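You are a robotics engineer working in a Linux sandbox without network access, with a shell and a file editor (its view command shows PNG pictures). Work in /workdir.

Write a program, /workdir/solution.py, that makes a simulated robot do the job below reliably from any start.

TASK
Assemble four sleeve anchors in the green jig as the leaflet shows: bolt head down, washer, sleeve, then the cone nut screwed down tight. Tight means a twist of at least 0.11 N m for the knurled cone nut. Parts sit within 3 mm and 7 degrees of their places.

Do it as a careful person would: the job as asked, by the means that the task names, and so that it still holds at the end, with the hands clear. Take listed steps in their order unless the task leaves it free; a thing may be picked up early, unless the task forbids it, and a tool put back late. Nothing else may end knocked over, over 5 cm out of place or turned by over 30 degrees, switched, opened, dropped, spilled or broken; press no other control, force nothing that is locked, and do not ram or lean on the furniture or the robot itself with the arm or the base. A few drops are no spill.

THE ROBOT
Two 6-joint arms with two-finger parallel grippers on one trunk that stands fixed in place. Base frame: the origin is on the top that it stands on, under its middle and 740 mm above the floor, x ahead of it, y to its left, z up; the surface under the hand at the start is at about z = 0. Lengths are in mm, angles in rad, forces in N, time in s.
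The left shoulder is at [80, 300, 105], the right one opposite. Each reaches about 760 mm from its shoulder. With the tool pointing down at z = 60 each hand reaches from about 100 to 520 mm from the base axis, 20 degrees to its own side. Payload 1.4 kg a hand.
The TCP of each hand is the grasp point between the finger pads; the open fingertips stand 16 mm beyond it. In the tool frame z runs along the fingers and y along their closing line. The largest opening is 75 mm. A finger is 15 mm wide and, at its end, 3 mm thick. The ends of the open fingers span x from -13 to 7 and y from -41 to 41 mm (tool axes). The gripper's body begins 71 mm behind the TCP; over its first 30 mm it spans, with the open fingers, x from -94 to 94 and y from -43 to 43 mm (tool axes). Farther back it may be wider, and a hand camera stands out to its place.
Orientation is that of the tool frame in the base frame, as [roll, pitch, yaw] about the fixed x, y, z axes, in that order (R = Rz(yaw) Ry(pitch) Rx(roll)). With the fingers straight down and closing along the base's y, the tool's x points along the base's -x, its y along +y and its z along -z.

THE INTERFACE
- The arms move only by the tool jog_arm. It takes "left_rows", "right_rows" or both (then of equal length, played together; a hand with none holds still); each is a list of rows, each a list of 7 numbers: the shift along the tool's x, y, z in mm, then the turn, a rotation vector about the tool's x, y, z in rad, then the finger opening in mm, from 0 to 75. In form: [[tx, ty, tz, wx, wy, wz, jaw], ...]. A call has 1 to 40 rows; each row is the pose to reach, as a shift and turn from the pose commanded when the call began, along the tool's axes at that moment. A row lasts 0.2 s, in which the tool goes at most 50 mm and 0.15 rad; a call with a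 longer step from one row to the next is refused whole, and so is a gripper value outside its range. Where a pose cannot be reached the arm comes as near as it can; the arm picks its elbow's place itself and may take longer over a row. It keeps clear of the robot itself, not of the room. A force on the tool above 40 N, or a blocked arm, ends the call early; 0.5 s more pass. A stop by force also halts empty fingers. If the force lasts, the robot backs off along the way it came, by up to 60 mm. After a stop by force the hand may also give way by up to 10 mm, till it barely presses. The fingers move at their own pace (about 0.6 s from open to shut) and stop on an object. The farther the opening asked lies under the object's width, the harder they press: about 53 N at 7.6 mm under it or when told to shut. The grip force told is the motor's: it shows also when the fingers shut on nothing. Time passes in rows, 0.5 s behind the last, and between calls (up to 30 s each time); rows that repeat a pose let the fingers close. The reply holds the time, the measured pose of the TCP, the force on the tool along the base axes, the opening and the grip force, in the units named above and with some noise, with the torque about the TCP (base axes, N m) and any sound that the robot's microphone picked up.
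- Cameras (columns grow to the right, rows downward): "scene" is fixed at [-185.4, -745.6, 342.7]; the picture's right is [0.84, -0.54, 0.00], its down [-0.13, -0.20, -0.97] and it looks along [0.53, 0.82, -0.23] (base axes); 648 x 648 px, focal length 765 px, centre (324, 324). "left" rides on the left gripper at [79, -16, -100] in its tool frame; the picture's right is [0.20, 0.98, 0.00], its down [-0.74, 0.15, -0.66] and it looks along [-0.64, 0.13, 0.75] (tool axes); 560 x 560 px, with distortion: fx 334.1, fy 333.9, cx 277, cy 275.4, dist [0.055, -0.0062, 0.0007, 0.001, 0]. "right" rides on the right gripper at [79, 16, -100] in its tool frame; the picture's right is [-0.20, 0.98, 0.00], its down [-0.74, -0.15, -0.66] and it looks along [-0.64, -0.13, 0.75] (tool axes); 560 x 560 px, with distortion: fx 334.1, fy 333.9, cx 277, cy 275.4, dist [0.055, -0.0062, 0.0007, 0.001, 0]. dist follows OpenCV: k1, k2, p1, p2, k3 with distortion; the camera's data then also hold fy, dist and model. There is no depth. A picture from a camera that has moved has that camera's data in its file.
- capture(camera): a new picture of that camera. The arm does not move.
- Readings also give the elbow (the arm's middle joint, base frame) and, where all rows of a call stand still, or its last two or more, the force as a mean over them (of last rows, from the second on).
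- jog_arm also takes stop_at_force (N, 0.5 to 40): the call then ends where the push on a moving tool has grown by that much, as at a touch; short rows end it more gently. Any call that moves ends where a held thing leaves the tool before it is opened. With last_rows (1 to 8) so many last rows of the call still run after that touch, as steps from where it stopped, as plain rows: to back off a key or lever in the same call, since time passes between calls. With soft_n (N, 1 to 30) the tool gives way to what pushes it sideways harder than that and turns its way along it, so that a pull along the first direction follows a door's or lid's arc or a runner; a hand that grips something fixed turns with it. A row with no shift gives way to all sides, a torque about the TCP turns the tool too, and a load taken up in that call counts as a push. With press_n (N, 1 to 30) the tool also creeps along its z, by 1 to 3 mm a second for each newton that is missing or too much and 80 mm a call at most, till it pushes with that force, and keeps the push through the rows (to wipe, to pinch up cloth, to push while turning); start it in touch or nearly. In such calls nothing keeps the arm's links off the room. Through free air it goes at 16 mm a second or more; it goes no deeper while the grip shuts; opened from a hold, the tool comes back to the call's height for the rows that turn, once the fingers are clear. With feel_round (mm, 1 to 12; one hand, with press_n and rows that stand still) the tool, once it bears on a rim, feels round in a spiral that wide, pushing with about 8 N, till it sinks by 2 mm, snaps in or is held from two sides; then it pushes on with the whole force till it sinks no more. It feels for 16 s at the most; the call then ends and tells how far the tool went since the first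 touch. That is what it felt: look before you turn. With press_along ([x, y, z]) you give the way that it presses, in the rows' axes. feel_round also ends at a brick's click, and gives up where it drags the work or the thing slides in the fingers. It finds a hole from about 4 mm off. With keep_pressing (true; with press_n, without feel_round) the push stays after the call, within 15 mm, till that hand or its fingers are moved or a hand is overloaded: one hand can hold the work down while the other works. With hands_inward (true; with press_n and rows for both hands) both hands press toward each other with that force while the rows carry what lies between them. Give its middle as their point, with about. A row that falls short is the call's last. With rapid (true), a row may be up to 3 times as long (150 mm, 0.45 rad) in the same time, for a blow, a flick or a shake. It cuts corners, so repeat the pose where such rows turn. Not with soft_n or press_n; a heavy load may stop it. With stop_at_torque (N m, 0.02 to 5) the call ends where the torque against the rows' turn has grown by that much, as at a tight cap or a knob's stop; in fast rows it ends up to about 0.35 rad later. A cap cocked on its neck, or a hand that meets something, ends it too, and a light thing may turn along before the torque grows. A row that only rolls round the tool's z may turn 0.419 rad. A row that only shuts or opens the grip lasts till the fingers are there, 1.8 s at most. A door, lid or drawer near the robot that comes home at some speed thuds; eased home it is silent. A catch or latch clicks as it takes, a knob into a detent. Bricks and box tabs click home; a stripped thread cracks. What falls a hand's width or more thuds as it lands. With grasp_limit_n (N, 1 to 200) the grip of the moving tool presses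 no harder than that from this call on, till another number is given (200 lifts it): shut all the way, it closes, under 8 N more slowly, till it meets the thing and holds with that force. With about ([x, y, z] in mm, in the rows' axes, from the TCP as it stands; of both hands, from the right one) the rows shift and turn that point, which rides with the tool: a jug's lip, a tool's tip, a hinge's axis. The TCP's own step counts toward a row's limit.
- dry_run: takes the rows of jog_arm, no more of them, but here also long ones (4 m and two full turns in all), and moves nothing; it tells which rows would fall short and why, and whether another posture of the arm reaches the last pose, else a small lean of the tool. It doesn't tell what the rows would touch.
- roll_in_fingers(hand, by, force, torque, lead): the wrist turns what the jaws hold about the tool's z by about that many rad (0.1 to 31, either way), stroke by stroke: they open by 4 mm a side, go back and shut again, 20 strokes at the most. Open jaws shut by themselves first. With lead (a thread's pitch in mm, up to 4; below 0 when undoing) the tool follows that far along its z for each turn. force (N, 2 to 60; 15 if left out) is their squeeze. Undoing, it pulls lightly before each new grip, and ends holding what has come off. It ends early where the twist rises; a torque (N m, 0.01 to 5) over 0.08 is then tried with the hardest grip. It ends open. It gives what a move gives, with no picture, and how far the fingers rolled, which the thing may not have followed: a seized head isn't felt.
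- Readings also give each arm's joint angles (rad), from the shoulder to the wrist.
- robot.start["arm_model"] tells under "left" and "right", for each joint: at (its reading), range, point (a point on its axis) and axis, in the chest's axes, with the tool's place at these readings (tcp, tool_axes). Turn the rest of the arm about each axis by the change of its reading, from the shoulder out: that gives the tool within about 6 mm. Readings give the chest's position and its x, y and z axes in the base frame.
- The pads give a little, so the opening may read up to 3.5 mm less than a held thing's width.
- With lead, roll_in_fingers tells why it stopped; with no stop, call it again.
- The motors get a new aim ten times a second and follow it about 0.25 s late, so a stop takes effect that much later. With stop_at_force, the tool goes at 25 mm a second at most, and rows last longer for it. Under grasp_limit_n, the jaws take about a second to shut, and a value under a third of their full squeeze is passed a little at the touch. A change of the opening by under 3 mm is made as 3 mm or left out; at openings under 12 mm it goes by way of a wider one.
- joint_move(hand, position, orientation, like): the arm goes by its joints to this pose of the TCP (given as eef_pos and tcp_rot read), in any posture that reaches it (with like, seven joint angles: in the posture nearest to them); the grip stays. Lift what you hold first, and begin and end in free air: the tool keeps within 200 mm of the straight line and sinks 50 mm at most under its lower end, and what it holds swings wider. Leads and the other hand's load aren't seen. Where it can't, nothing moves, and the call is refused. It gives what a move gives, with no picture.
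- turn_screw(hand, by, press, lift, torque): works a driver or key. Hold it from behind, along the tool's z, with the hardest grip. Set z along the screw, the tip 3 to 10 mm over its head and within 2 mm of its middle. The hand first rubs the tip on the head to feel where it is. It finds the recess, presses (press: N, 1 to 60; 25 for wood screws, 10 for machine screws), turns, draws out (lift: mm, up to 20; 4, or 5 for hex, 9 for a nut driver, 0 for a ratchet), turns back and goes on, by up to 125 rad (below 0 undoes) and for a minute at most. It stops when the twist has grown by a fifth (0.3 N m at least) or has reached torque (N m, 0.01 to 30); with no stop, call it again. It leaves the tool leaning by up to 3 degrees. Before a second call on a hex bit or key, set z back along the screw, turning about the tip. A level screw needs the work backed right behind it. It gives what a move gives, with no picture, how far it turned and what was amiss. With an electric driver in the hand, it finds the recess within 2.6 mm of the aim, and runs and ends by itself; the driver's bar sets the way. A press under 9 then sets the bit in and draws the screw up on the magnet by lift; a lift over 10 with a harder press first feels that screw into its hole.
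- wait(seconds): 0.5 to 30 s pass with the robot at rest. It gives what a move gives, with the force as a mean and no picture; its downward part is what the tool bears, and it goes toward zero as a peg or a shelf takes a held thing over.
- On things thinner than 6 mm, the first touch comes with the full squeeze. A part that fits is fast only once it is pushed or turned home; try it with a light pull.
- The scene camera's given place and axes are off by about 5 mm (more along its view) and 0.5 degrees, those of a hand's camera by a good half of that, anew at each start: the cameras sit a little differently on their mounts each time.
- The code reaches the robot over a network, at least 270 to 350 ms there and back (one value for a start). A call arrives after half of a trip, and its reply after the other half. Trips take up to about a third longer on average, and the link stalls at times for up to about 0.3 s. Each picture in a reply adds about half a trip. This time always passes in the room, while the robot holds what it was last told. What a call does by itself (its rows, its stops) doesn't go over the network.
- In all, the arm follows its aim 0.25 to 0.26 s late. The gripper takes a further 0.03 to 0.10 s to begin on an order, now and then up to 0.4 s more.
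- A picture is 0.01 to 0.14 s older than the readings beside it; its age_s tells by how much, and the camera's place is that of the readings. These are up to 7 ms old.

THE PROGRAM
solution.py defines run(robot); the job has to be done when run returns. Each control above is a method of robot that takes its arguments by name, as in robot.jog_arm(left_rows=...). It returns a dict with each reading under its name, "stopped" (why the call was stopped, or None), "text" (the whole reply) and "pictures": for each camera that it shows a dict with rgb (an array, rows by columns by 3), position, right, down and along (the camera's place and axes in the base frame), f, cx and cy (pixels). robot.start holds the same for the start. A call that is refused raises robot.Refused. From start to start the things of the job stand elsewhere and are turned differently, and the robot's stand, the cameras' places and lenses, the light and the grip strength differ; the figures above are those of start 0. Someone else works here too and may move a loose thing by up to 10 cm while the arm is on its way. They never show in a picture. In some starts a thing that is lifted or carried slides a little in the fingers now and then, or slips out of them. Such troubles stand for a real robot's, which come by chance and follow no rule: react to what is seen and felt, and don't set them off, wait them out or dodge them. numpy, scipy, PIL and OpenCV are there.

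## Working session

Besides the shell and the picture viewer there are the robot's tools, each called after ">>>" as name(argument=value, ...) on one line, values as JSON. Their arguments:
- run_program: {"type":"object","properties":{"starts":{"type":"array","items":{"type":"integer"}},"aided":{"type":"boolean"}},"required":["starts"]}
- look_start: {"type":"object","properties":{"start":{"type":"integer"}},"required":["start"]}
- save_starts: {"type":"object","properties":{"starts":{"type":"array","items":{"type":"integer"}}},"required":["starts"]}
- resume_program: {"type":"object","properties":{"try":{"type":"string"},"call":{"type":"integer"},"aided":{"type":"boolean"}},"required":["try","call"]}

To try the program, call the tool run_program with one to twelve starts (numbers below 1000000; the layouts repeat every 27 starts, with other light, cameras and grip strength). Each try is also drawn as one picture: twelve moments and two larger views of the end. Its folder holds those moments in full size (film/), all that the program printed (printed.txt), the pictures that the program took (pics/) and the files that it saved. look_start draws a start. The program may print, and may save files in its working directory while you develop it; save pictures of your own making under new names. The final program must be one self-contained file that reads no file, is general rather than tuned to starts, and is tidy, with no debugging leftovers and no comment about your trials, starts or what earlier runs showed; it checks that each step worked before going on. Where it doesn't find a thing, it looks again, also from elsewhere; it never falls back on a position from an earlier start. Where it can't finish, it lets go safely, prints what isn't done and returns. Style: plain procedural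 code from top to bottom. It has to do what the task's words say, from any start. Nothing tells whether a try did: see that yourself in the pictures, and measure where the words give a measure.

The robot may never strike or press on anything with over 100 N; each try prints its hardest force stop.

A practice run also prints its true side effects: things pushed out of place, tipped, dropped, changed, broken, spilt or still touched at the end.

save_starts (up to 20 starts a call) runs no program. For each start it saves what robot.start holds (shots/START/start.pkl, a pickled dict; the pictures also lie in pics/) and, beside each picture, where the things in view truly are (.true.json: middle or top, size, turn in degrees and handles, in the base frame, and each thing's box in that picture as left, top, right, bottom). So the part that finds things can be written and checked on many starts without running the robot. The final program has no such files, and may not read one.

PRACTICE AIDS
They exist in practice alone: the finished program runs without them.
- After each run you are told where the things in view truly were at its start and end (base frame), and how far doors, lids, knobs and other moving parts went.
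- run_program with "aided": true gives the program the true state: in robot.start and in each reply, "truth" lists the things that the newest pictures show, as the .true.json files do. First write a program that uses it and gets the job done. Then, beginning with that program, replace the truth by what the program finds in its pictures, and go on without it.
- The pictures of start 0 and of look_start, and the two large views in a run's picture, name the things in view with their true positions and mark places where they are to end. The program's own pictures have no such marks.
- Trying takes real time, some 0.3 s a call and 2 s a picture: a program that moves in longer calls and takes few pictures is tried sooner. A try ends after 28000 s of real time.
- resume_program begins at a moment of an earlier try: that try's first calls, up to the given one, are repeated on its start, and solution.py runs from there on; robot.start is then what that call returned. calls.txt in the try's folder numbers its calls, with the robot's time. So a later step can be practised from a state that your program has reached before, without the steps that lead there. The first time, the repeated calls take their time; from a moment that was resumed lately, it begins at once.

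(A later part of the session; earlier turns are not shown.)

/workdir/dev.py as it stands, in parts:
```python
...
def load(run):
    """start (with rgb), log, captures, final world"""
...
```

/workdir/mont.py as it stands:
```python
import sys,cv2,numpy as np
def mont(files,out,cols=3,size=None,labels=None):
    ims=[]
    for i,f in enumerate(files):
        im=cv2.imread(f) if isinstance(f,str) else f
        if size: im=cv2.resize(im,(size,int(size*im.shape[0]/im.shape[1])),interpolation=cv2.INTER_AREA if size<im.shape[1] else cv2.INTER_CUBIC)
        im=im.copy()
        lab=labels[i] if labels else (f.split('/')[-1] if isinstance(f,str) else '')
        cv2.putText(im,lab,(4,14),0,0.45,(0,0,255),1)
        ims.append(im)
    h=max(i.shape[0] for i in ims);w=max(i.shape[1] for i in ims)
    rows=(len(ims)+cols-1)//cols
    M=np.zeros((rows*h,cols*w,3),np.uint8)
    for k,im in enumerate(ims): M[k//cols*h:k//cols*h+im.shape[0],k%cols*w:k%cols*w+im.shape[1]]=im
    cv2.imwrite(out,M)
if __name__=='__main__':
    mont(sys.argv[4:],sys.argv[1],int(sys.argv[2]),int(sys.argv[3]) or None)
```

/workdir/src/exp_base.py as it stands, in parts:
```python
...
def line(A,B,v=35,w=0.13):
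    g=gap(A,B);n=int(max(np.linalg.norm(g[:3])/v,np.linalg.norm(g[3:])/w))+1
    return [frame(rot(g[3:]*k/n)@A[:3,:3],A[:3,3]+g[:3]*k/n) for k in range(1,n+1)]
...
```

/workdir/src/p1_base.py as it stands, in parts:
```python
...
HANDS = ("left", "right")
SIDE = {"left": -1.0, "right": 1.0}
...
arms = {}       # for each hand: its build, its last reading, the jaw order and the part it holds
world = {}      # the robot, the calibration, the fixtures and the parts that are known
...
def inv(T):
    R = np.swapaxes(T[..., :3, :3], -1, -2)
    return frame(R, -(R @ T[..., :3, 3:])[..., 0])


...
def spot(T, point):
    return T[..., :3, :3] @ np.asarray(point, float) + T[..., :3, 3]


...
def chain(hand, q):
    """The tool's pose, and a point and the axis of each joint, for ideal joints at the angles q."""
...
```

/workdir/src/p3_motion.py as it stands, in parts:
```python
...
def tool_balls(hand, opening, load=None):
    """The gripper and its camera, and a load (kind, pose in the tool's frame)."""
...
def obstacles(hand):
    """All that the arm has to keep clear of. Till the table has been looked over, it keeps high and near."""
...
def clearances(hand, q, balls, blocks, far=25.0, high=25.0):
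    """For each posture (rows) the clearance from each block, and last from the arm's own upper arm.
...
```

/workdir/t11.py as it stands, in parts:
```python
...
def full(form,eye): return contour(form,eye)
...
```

>>> run_program(starts=[4], aided=true)

```text
start 4: the program ran to its end; ended at 110 s after 320 calls; force stops 0; side effects: none; picture: runs/015_start4/film.png
truly, at the start (base frame, mm): anchor jig middle [257.0, 157.0, 14.0], turned 41.0 degrees; hex bolt middle [269.0, 490.0, 52.0], turned -73.0 degrees; broad washer middle [208.0, 470.0, 23.0], turned -73.0 degrees; anchor sleeve middle [297.0, -140.0, 41.0], turned -16.0 degrees; hex bolt middle [286.0, 435.0, 52.0], turned -73.0 degrees; broad washer middle [225.0, 416.0, 23.0], turned -73.0 degrees; anchor sleeve middle [358.0, -205.0, 9.0], turned 90.0 degrees; hex bolt middle [303.0, 381.0, 52.0], turned -73.0 degrees; broad washer middle [242.0, 362.0, 23.0], turned -73.0 degrees; anchor sleeve middle [266.0, -87.0, 41.0], turned 107.0 degrees; hex bolt middle [320.0, 326.0, 52.0], turned -73.0 degrees; broad washer middle [259.0, 307.0, 23.0], turned -73.0 degrees; anchor sleeve middle [346.0, -271.0, 9.0], turned -136.0 degrees; knurled cone nut middle [228.0, -44.0, 22.0], turned -90.0 degrees; knurled cone nut middle [339.0, -153.0, 10.0], turned 150.0 degrees; knurled cone nut middle [315.0, -79.0, 22.0], turned -139.0 degrees
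truly, at the end (base frame, mm): anchor jig middle [257.0, 157.0, 14.0], turned 41.0 degrees; hex bolt middle [269.0, 490.0, 52.0], turned -73.0 degrees; broad washer middle [208.0, 470.0, 23.0], turned -73.0 degrees; anchor sleeve middle [297.0, -140.0, 41.0], turned -16.0 degrees; hex bolt middle [286.0, 435.0, 52.0], turned -73.0 degrees; broad washer middle [225.0, 416.0, 23.0], turned -73.0 degrees; anchor sleeve middle [358.0, -205.0, 9.0], turned 90.0 degrees; hex bolt middle [303.0, 381.0, 52.0], turned -73.0 degrees; broad washer middle [242.0, 362.0, 23.0], turned -73.0 degrees; anchor sleeve middle [266.0, -87.0, 41.0], turned 107.0 degrees; hex bolt middle [320.0, 326.0, 52.0], turned -73.0 degrees; broad washer middle [259.0, 307.0, 23.0], turned -73.0 degrees; anchor sleeve middle [346.0, -271.0, 9.0], turned -136.0 degrees; knurled cone nut middle [228.0, -44.0, 22.0], turned -90.0 degrees; knurled cone nut middle [339.0, -153.0, 10.0], turned 150.0 degrees; knurled cone nut middle [315.0, -79.0, 22.0], turned -139.0 degrees
```

```bash
cd /workdir; export OMP_NUM_THREADS=1; python - <<'EOF'
import pickle,re,collections
out,w,a=pickle.load(open('runs/015_start4/probe.pkl','rb'))
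C=collections.Counter(re.sub(r'[\d.]+','N',t)[:170] for h,p,t in out)
for k,v in C.most_common(8): print(v,k)
print([t for h,p,t in out if 'body' in t][:2])
EOF
```

```text
170 every row is in reach
5 left hand would fall short: row N, N, N, N, N, N, N, N, N, N, N, N, N, N, N, N, N, N, N (row N: joint N at its end (N is at the shoulder); short by N mm and N rad; no cle
5 right hand would fall short: row N, N, N, N, N, N, N, N, N, N, N, N, N, N, N, N, N, N, N (row N: the arm would meet the robot's body; short by N mm and N rad; no clear po
4 left hand would fall short: row N, N, N, N, N, N, N, N, N, N, N, N, N, N, N (row N: the arm would meet the robot's body; short by N mm and N rad; no clear posture reaches
4 left hand would fall short: row N, N (row N: the arm would meet the robot's body; short by N mm and N rad; no clear posture reaches the last pose from here; it does with 
4 left hand would fall short: row N, N, N, N, N, N, N, N, N, N, N, N, N, N, N, N, N, N, N, N, N (row N: joint N at its end (N is at the shoulder); short by N mm and N rad; 
4 left hand would fall short: row N, N, N, N, N, N, N, N, N, N, N, N, N, N, N, N, N, N, N (row N: the arm would meet the robot's body; short by N mm and N rad; no clear pos
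4 left hand would fall short: row N, N, N (row N: the arm would meet the robot's body; short by N mm and N rad; no clear posture reaches the last pose from here; it does wi
["left hand would fall short: row 35, 36, 37, 38, 39, 40 (row 35: the arm would meet the robot's body; short by 9.0 mm and 0.017 rad; no clear posture reaches the last pose from here; it does with the tool turned by [0.262, 0.0, 0.017] rad about the base axes)", "left hand would fall short: row 19, 20, 21, 22, 23, 24, 25, 26, 27, 28, 29, 30, 31, 32, 33, 34, 35, 36, 37, 38, 39, 40 (row 19: the arm would meet the robot's body; short by 9.0 mm and 0.087 rad; no clear posture reaches the last pose from here)"]
```

```bash
cd /workdir; export OMP_NUM_THREADS=1; cat > t27.py <<'EOF'
exec(open('dev.py').read())
import re
out,w,a=pickle.load(open('runs/015_start4/probe.pkl','rb'));world.update(w);arms.update(a)
good,bad=[],[];other=[]
for h,p,t in out:
    m=re.search(r'\(row (\d+): ([^;]*);',t)
    if 'every row' in t: good+=[(h,q) for q in p]
    elif m:
        k=int(m[1])-1;good+=[(h,q) for q in p[:k]]
        (bad if 'body' in m[2] else other).append((h,p[k],m[2]))
print(len(good),len(bad),len(other));print(set(o[2] for o in other))
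for o in other[:6]: print(o)
def feats(h,q):
    T,P,A=chain(h,q);s=np.array([1,-SIDE[h],1]);return np.array([T[:3,3],spot(T,[0,0,-70]),spot(T,[-44,0,-100]),spot(T,[79,16*SIDE[h],-100]),P[4],P[3],P[2]])*s
B=np.array([feats(h,q) for h,q,_ in bad]);G=np.array([feats(h,q) for h,q in good])
pickle.dump((good,bad),open('v/body.pkl','wb'))
im=np.full((1000,1500,3),255,np.uint8)
for j,k in enumerate((0,2,4)):
    for F,col,r in ((G,(200,200,200),1),(B,(0,0,255),2)):
        for f in F[:,k]:
            cv2.circle(im,(int(500*j+250-f[1]*.7+130),int(330-f[0]*.7)),r,col,-1);cv2.circle(im,(int(500*j+250-f[1]*.7+130),int(900-f[2])),r,col,-1)
    for c in ((0,0),(60,300)): cv2.circle(im,(int(500*j+380-c[1]*.7),int(330-c[0]*.7)),int(58*.7),(255,0,0),1)
    cv2.line(im,(500*j,900),(500*j+480,900),0)
cv2.imwrite('v/a.png',im)
EOF
python t27.py
```

```text
10737 115 35
{'joint 6 at its end (1 is at the shoulder)', 'joint 4 at its end (1 is at the shoulder)', 'the arm would meet the other arm'}
('left', array([ 1.88, -0.86,  2.35,  1.08,  1.94, -1.43]), 'joint 4 at its end (1 is at the shoulder)')
('left', array([ 1.36, -0.34,  2.28,  0.38,  1.45, -1.79]), 'joint 4 at its end (1 is at the shoulder)')
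('left', array([ 1.34, -0.12,  2.04,  0.36,  1.28, -1.79]), 'joint 4 at its end (1 is at the shoulder)')
('left', array([ 1.65, -0.56,  2.19,  1.46,  1.93, -1.64]), 'joint 6 at its end (1 is at the shoulder)')
('left', array([ 1.72, -0.63,  2.12,  1.1 ,  2.1 , -1.61]), 'joint 4 at its end (1 is at the shoulder)')
('left', array([ 1.15,  0.18,  2.26, -0.58,  1.22, -1.87]), 'the arm would meet the other arm')
```

View /workdir/v/a.png

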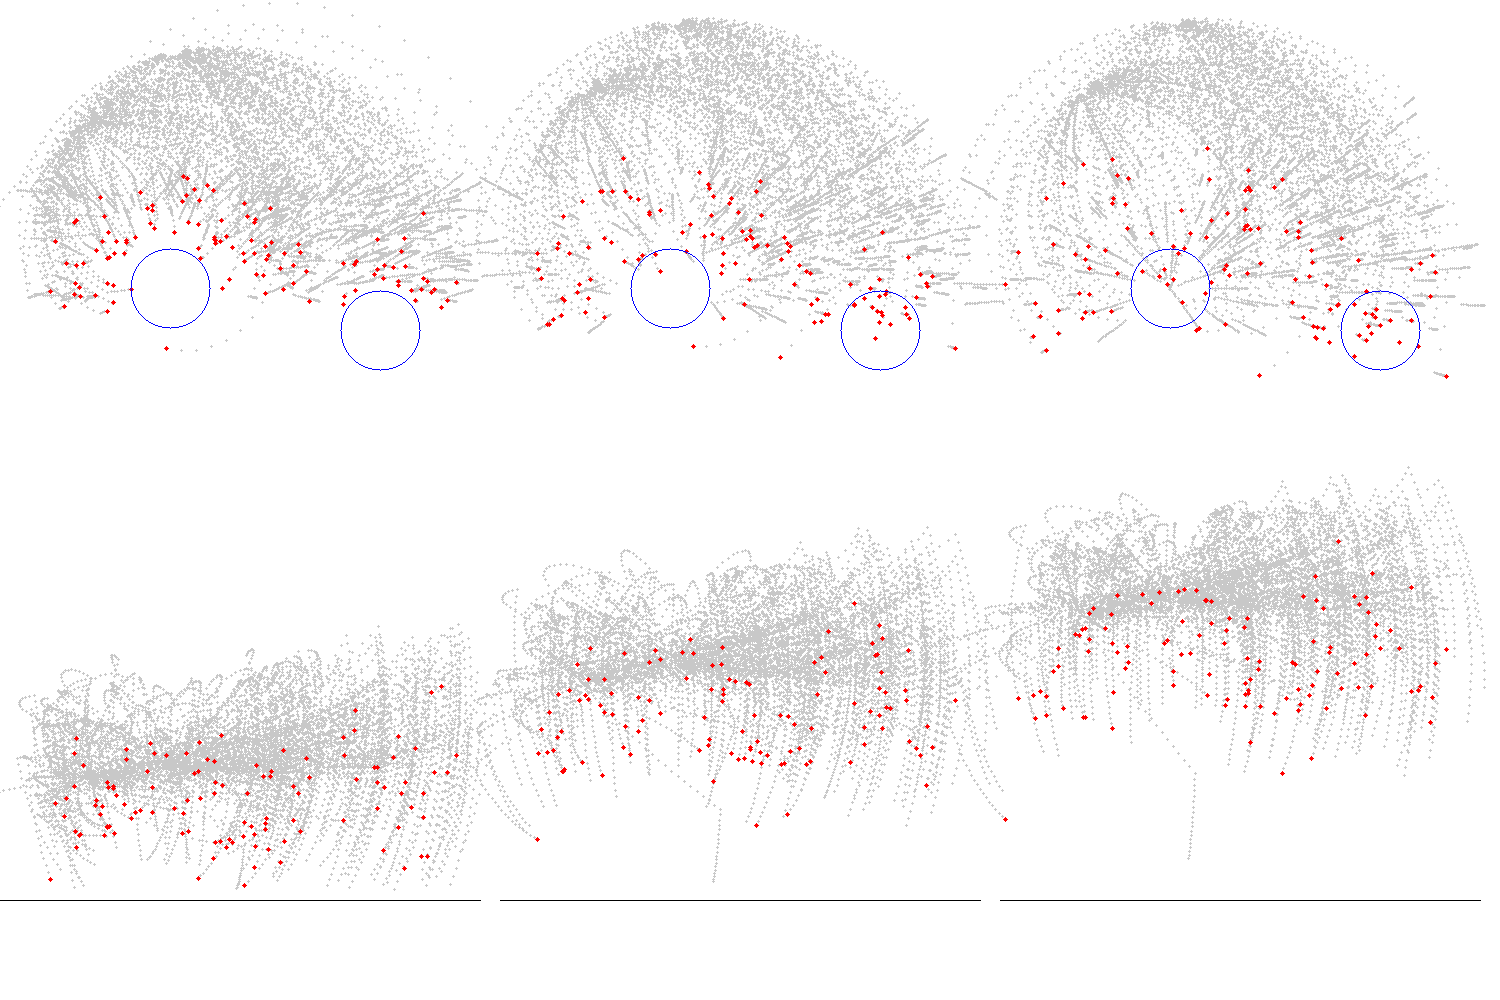

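```bash
cd /workdir; export OMP_NUM_THREADS=1; cat > t28.py <<'EOF'
exec(open('dev.py').read())
out,w,a=pickle.load(open('runs/015_start4/probe.pkl','rb'));world.update(w);arms.update(a);world['state'][:48]=0
good,bad=pickle.load(open('v/body.pkl','rb'))
def F(S):
    R=[]
    for h in HANDS:
        q=np.array([s[1] for s in S if s[0]==h]);bl=obstacles(h)
        c=clearances(h,q,tool_balls(h,30),bl,150.,150.);own=3+HANDS.index(h)
        T,P,A=chain(h,q);ft=arms[h]['foot']
        R.append(np.c_[c[:,0],c[:,1],c[:,2],c[:,own],c[:,-1],np.linalg.norm(P[:,4]-ft,axis=1),np.linalg.norm(spot(T,[-44,0,-100])-ft,axis=1),np.linalg.norm(T[:,:3,3]-ft,axis=1),np.hypot(*(spot(T,[-44,0,-100])-ft)[:,:2].T),spot(T,[-44,0,-100])[:,2],q])
    return np.vstack(R)
B,G=F(bad),F(good)
free=(B[:,:5]>2).all(1)&(B[:,0]>3);print('bad that I call free',free.sum(),len(B));print('table trunk pole foot upper | centre body tcp  r z')
np.set_printoptions(precision=1);print(B[free][np.argsort(B[free][:,3])][:,:10].round().astype(int))
g=(G[:,:5]>2).all(1);print('good that I call free',g.sum(),len(G))
for m in (10,20,30,40,50,60): print(m,(G[g][:,3]<m).sum(),(B[free][:,3]<m).sum())
EOF
python t28.py
```

```text
bad that I call free 34 115
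table trunk pole foot upper | centre body tcp  r z
[[113 108 109   3  20 175 137 129  88 210]
 [102 150  83   5   5 215 165  90 118 221]
 [107 132 119   6  15 137 118 160  89 183]
 [ 92 149 150   8  10 206 160  96 120 211]
 [ 84 149  73   9  17 197 146 118 106 206]
 [ 55  74  91  10  10 131 115 152 109 141]
 [124 150 113  12  14 181 144 159 109 199]
 [ 97 150 105  12  15 194 143 114 117 188]
 [ 78 150  93  13  16 206 161 108 130 200]
 [ 35 124 142  13  19 222 170 105 167 137]
 [ 39  63  81  14  11 214 168  97 165 135]
 [ 46  47  68  17  14 197 146 123 132 168]
 [ 52 150 150  17  17 230 179 102 176 137]
 [ 52 150 150  17  16 229 179 101 173 149]
 [ 38  91 105  18  19 209 158 108 153 145]
 [ 60  46  50  20  12 183 149 178 139 159]
 [ 60  92 111  20  18 198 155 116 133 184]
 [ 50 150 150  22  19 182 146 130 141 145]
 [ 46 150 150  23  16 188 145 144 144 119]
 [ 48 150 150  25   3 232 185 101 183 129]
 [ 70 150 143  26  18 185 148 162 134 168]
 [ 25 148 150  27  18 186 149 165 145 140]
 [ 43  47  66  28  19 178 148 177 141 151]
 [ 38  76  99  28  31 227 182 116 179 137]
 [ 32  84 106  30  27 208 161 121 156 146]
 [ 36 107 127  32  23 165 144 157 136 153]
 [ 50 150 134  38  34 207 172 135 159 168]
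 [ 54 150 146  39  42 217 180 140 170 163]
 [ 16  46  91  40  31 161 141 170 137 139]
 [ 47  37  43  45  42 234 193 136 187 152]
 [ 56  68  85  56  47 226 187 141 182 149]
 [ 31 150 150  57  58 242 194 147 190 146]
 [102  28  34  76  81 223 202 201 186 185]
 [ 27   2  20 150 150 375 379 374 376 152]]
good that I call free 9836 10737
10 57 5
20 182 16
30 392 25
40 628 29
50 938 30
60 1271 32
```

```bash
cd /workdir; export OMP_NUM_THREADS=1; cat > t29.py <<'EOF'
exec(open('dev.py').read())
out,w,a=pickle.load(open('runs/015_start4/probe.pkl','rb'));world.update(w);arms.update(a);world['state'][:48]=0
good,bad=pickle.load(open('v/body.pkl','rb'))
def F(S):
    R=[];TT=[];PP=[]
    for h in HANDS:
        q=np.array([s[1] for s in S if s[0]==h]);T,P,A=chain(h,q)
        M=np.diag([1,-SIDE[h],1,1]);T=M@T@M;P=P*[1,-SIDE[h],1]
        c=clearances(h,q,tool_balls(h,30),obstacles(h),150.,150.)
        R.append(c);TT.append(T);PP.append(P)
    return np.vstack(R),np.vstack(TT),np.vstack(PP)
cb,Tb,Pb=F(bad);cg,Tg,Pg=F(good)
own=np.hypot(*(Tb[:,:2,3]-[60,300]).T)<np.hypot(*Tb[:,:2,3].T)+60
own&=(cb[:,1]>20)&(cb[:,2]>20)
print(own.sum())
from scipy.optimize import differential_evolution
def seg(p,a,b):
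    d=b-a;s=np.clip(((p-a)*d).sum(-1)/(d*d).sum(-1),0,1);return np.linalg.norm(p-a-s[...,None]*d,axis=-1)
def dist(x,T,P):
    ds=[]
    for k in range(2):
        p=spot(T,x[4*k:4*k+3]);ds.append(np.linalg.norm(p-[x[8],300,x[9]],axis=-1)-x[4*k+3])
    return np.min(ds,0)
near=np.linalg.norm(Tg[:,:3,3]-[60,300,105],axis=1)<260
def cost(x):
    b,g=dist(x,Tb[own],Pb[own]),dist(x,Tg[near],Pg[near])
    return np.minimum(np.abs(b),25).mean()+np.minimum(np.maximum(-g,0),25).sum()/own.sum()
r=differential_evolution(cost,[(-120,120),(-40,40),(-160,20),(60,220)]*2+[(40,100),(20,160)],seed=0,maxiter=250,tol=1e-3)
print(r.x,r.fun);print(np.sort(dist(r.x,Tb[own],Pb[own])).round());print(np.sort(dist(r.x,Tg[near],Pg[near]))[:60].round())
im=np.full((700,1400,3),255,np.uint8)
for T,col,rr in ((Tg[near],(190,190,190),1),(Tb[own],(0,0,255),3)):
    L=spot(inv(T),[60,300,105])
    for l in L: cv2.circle(im,(int(350+l[0]*1.3),int(450+l[2]*1.3)),rr,col,-1);cv2.circle(im,(int(1050+l[0]*1.3),int(350+l[1]*1.3)),rr,col,-1)
cv2.drawMarker(im,(350,450),0);cv2.drawMarker(im,(1050,350),0);cv2.imwrite('v/a.png',im)
EOF
python t29.py
```

```text
77
[-24.38  -2.39 -57.62 147.9  -58.24  15.07 -61.55 136.75  52.17  60.86] 14.929279307813685
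[-28. -27. -18. -18.  -9.  -9.  -3.  -3.  -2.  -2.  -1.  -1.  -0.  -0.  -0.  -0.  -0.  -0.  -0.   0.   0.   0.   1.   1.   1.   2.   2.   3.   3.   3.   4.   4.   5.   5.   6.   7.   8.
   8.   8.   9.   9.   9.   9.   9.   9.  10.  11.  11.  12.  12.  15.  15.  17.  17.  18.  18.  19.  21.  22.  23.  24.  29.  29.  30.  34.  35.  37.  37.  38.  43.  44.  44.  45.  47.
  47.  47.  53.]
[-23. -22. -20. -17. -17. -15. -14. -13. -12. -11. -10. -10.  -9.  -8.  -7.  -6.  -5.  -5.  -4.  -4.  -2.  -1.  -1.  -1.  -1.  -1.  -1.   1.   2.   2.   3.   3.   3.   3.   3.   3.   3.
   3.   3.   3.   4.   4.   4.   4.   4.   4.   4.   5.   5.   5.   6.   6.   6.   6.   7.   7.   7.   7.   7.   7.]
```

View /workdir/v/a.png

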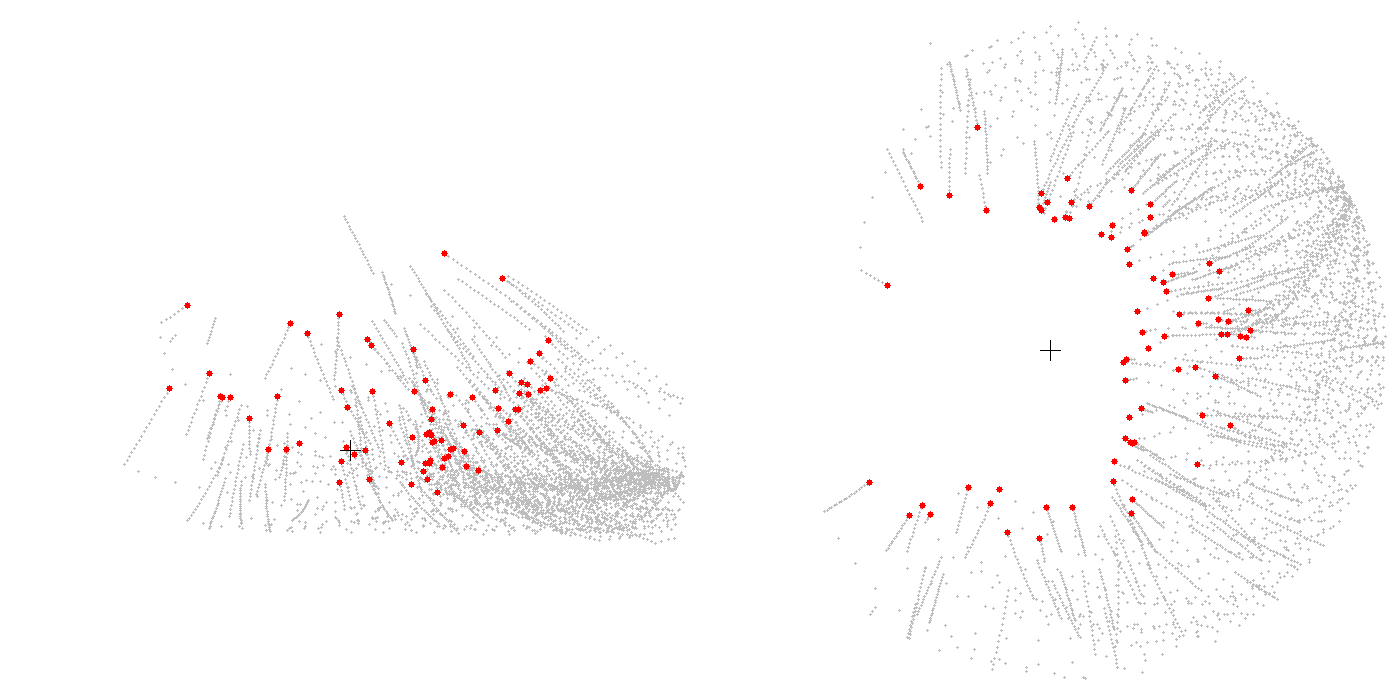

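```bash
cd /workdir && ls && wc -l src/* && cat mk.sh
```

```text
__pycache__
calls.py
dev.py
fake.py
mk.sh
mkres.py
mont.py
old
pics
runs
shots
solution.py
src
start0
summ.py
t1.py
t10.py
t11.py
t12.py
t13.py
t14.py
t15.py
t16.py
t17.py
t18.py
t19.py
t2.py
t20.py
t21.py
t22.py
t23.py
t24.py
t25.py
t26.py
t27.py
t28.py
t29.py
t3.py
t4.py
t5.py
t6.py
t7.py
t8.py
t9.py
t9b.py
tr.py
v
     3 src/_res.py
    35 src/e2.py
    47 src/e3.py
    23 src/e4.py
    15 src/e5.py
    16 src/e6.py
    79 src/e7.py
    69 src/e8.py
    26 src/e9.py
    26 src/exp_base.py
    46 src/kin.py
   229 src/p1_base.py
   330 src/p2_vision.py
   260 src/p2b_locate.py
   287 src/p2c_parts.py
   292 src/p3_motion.py
   245 src/p4_plan.py
   280 src/p5_handle.py
   192 src/p6_task.py
    52 src/vis0.py
    36 src/zdev.py
  2588 total
cd /workdir; cat src/p1_base.py src/p2_vision.py src/p2b_locate.py src/p2c_parts.py src/p3_motion.py src/p4_plan.py src/p5_handle.py src/p6_task.py "$@" src/zdev.py > solution.py; python -m py_compile solution.py
```

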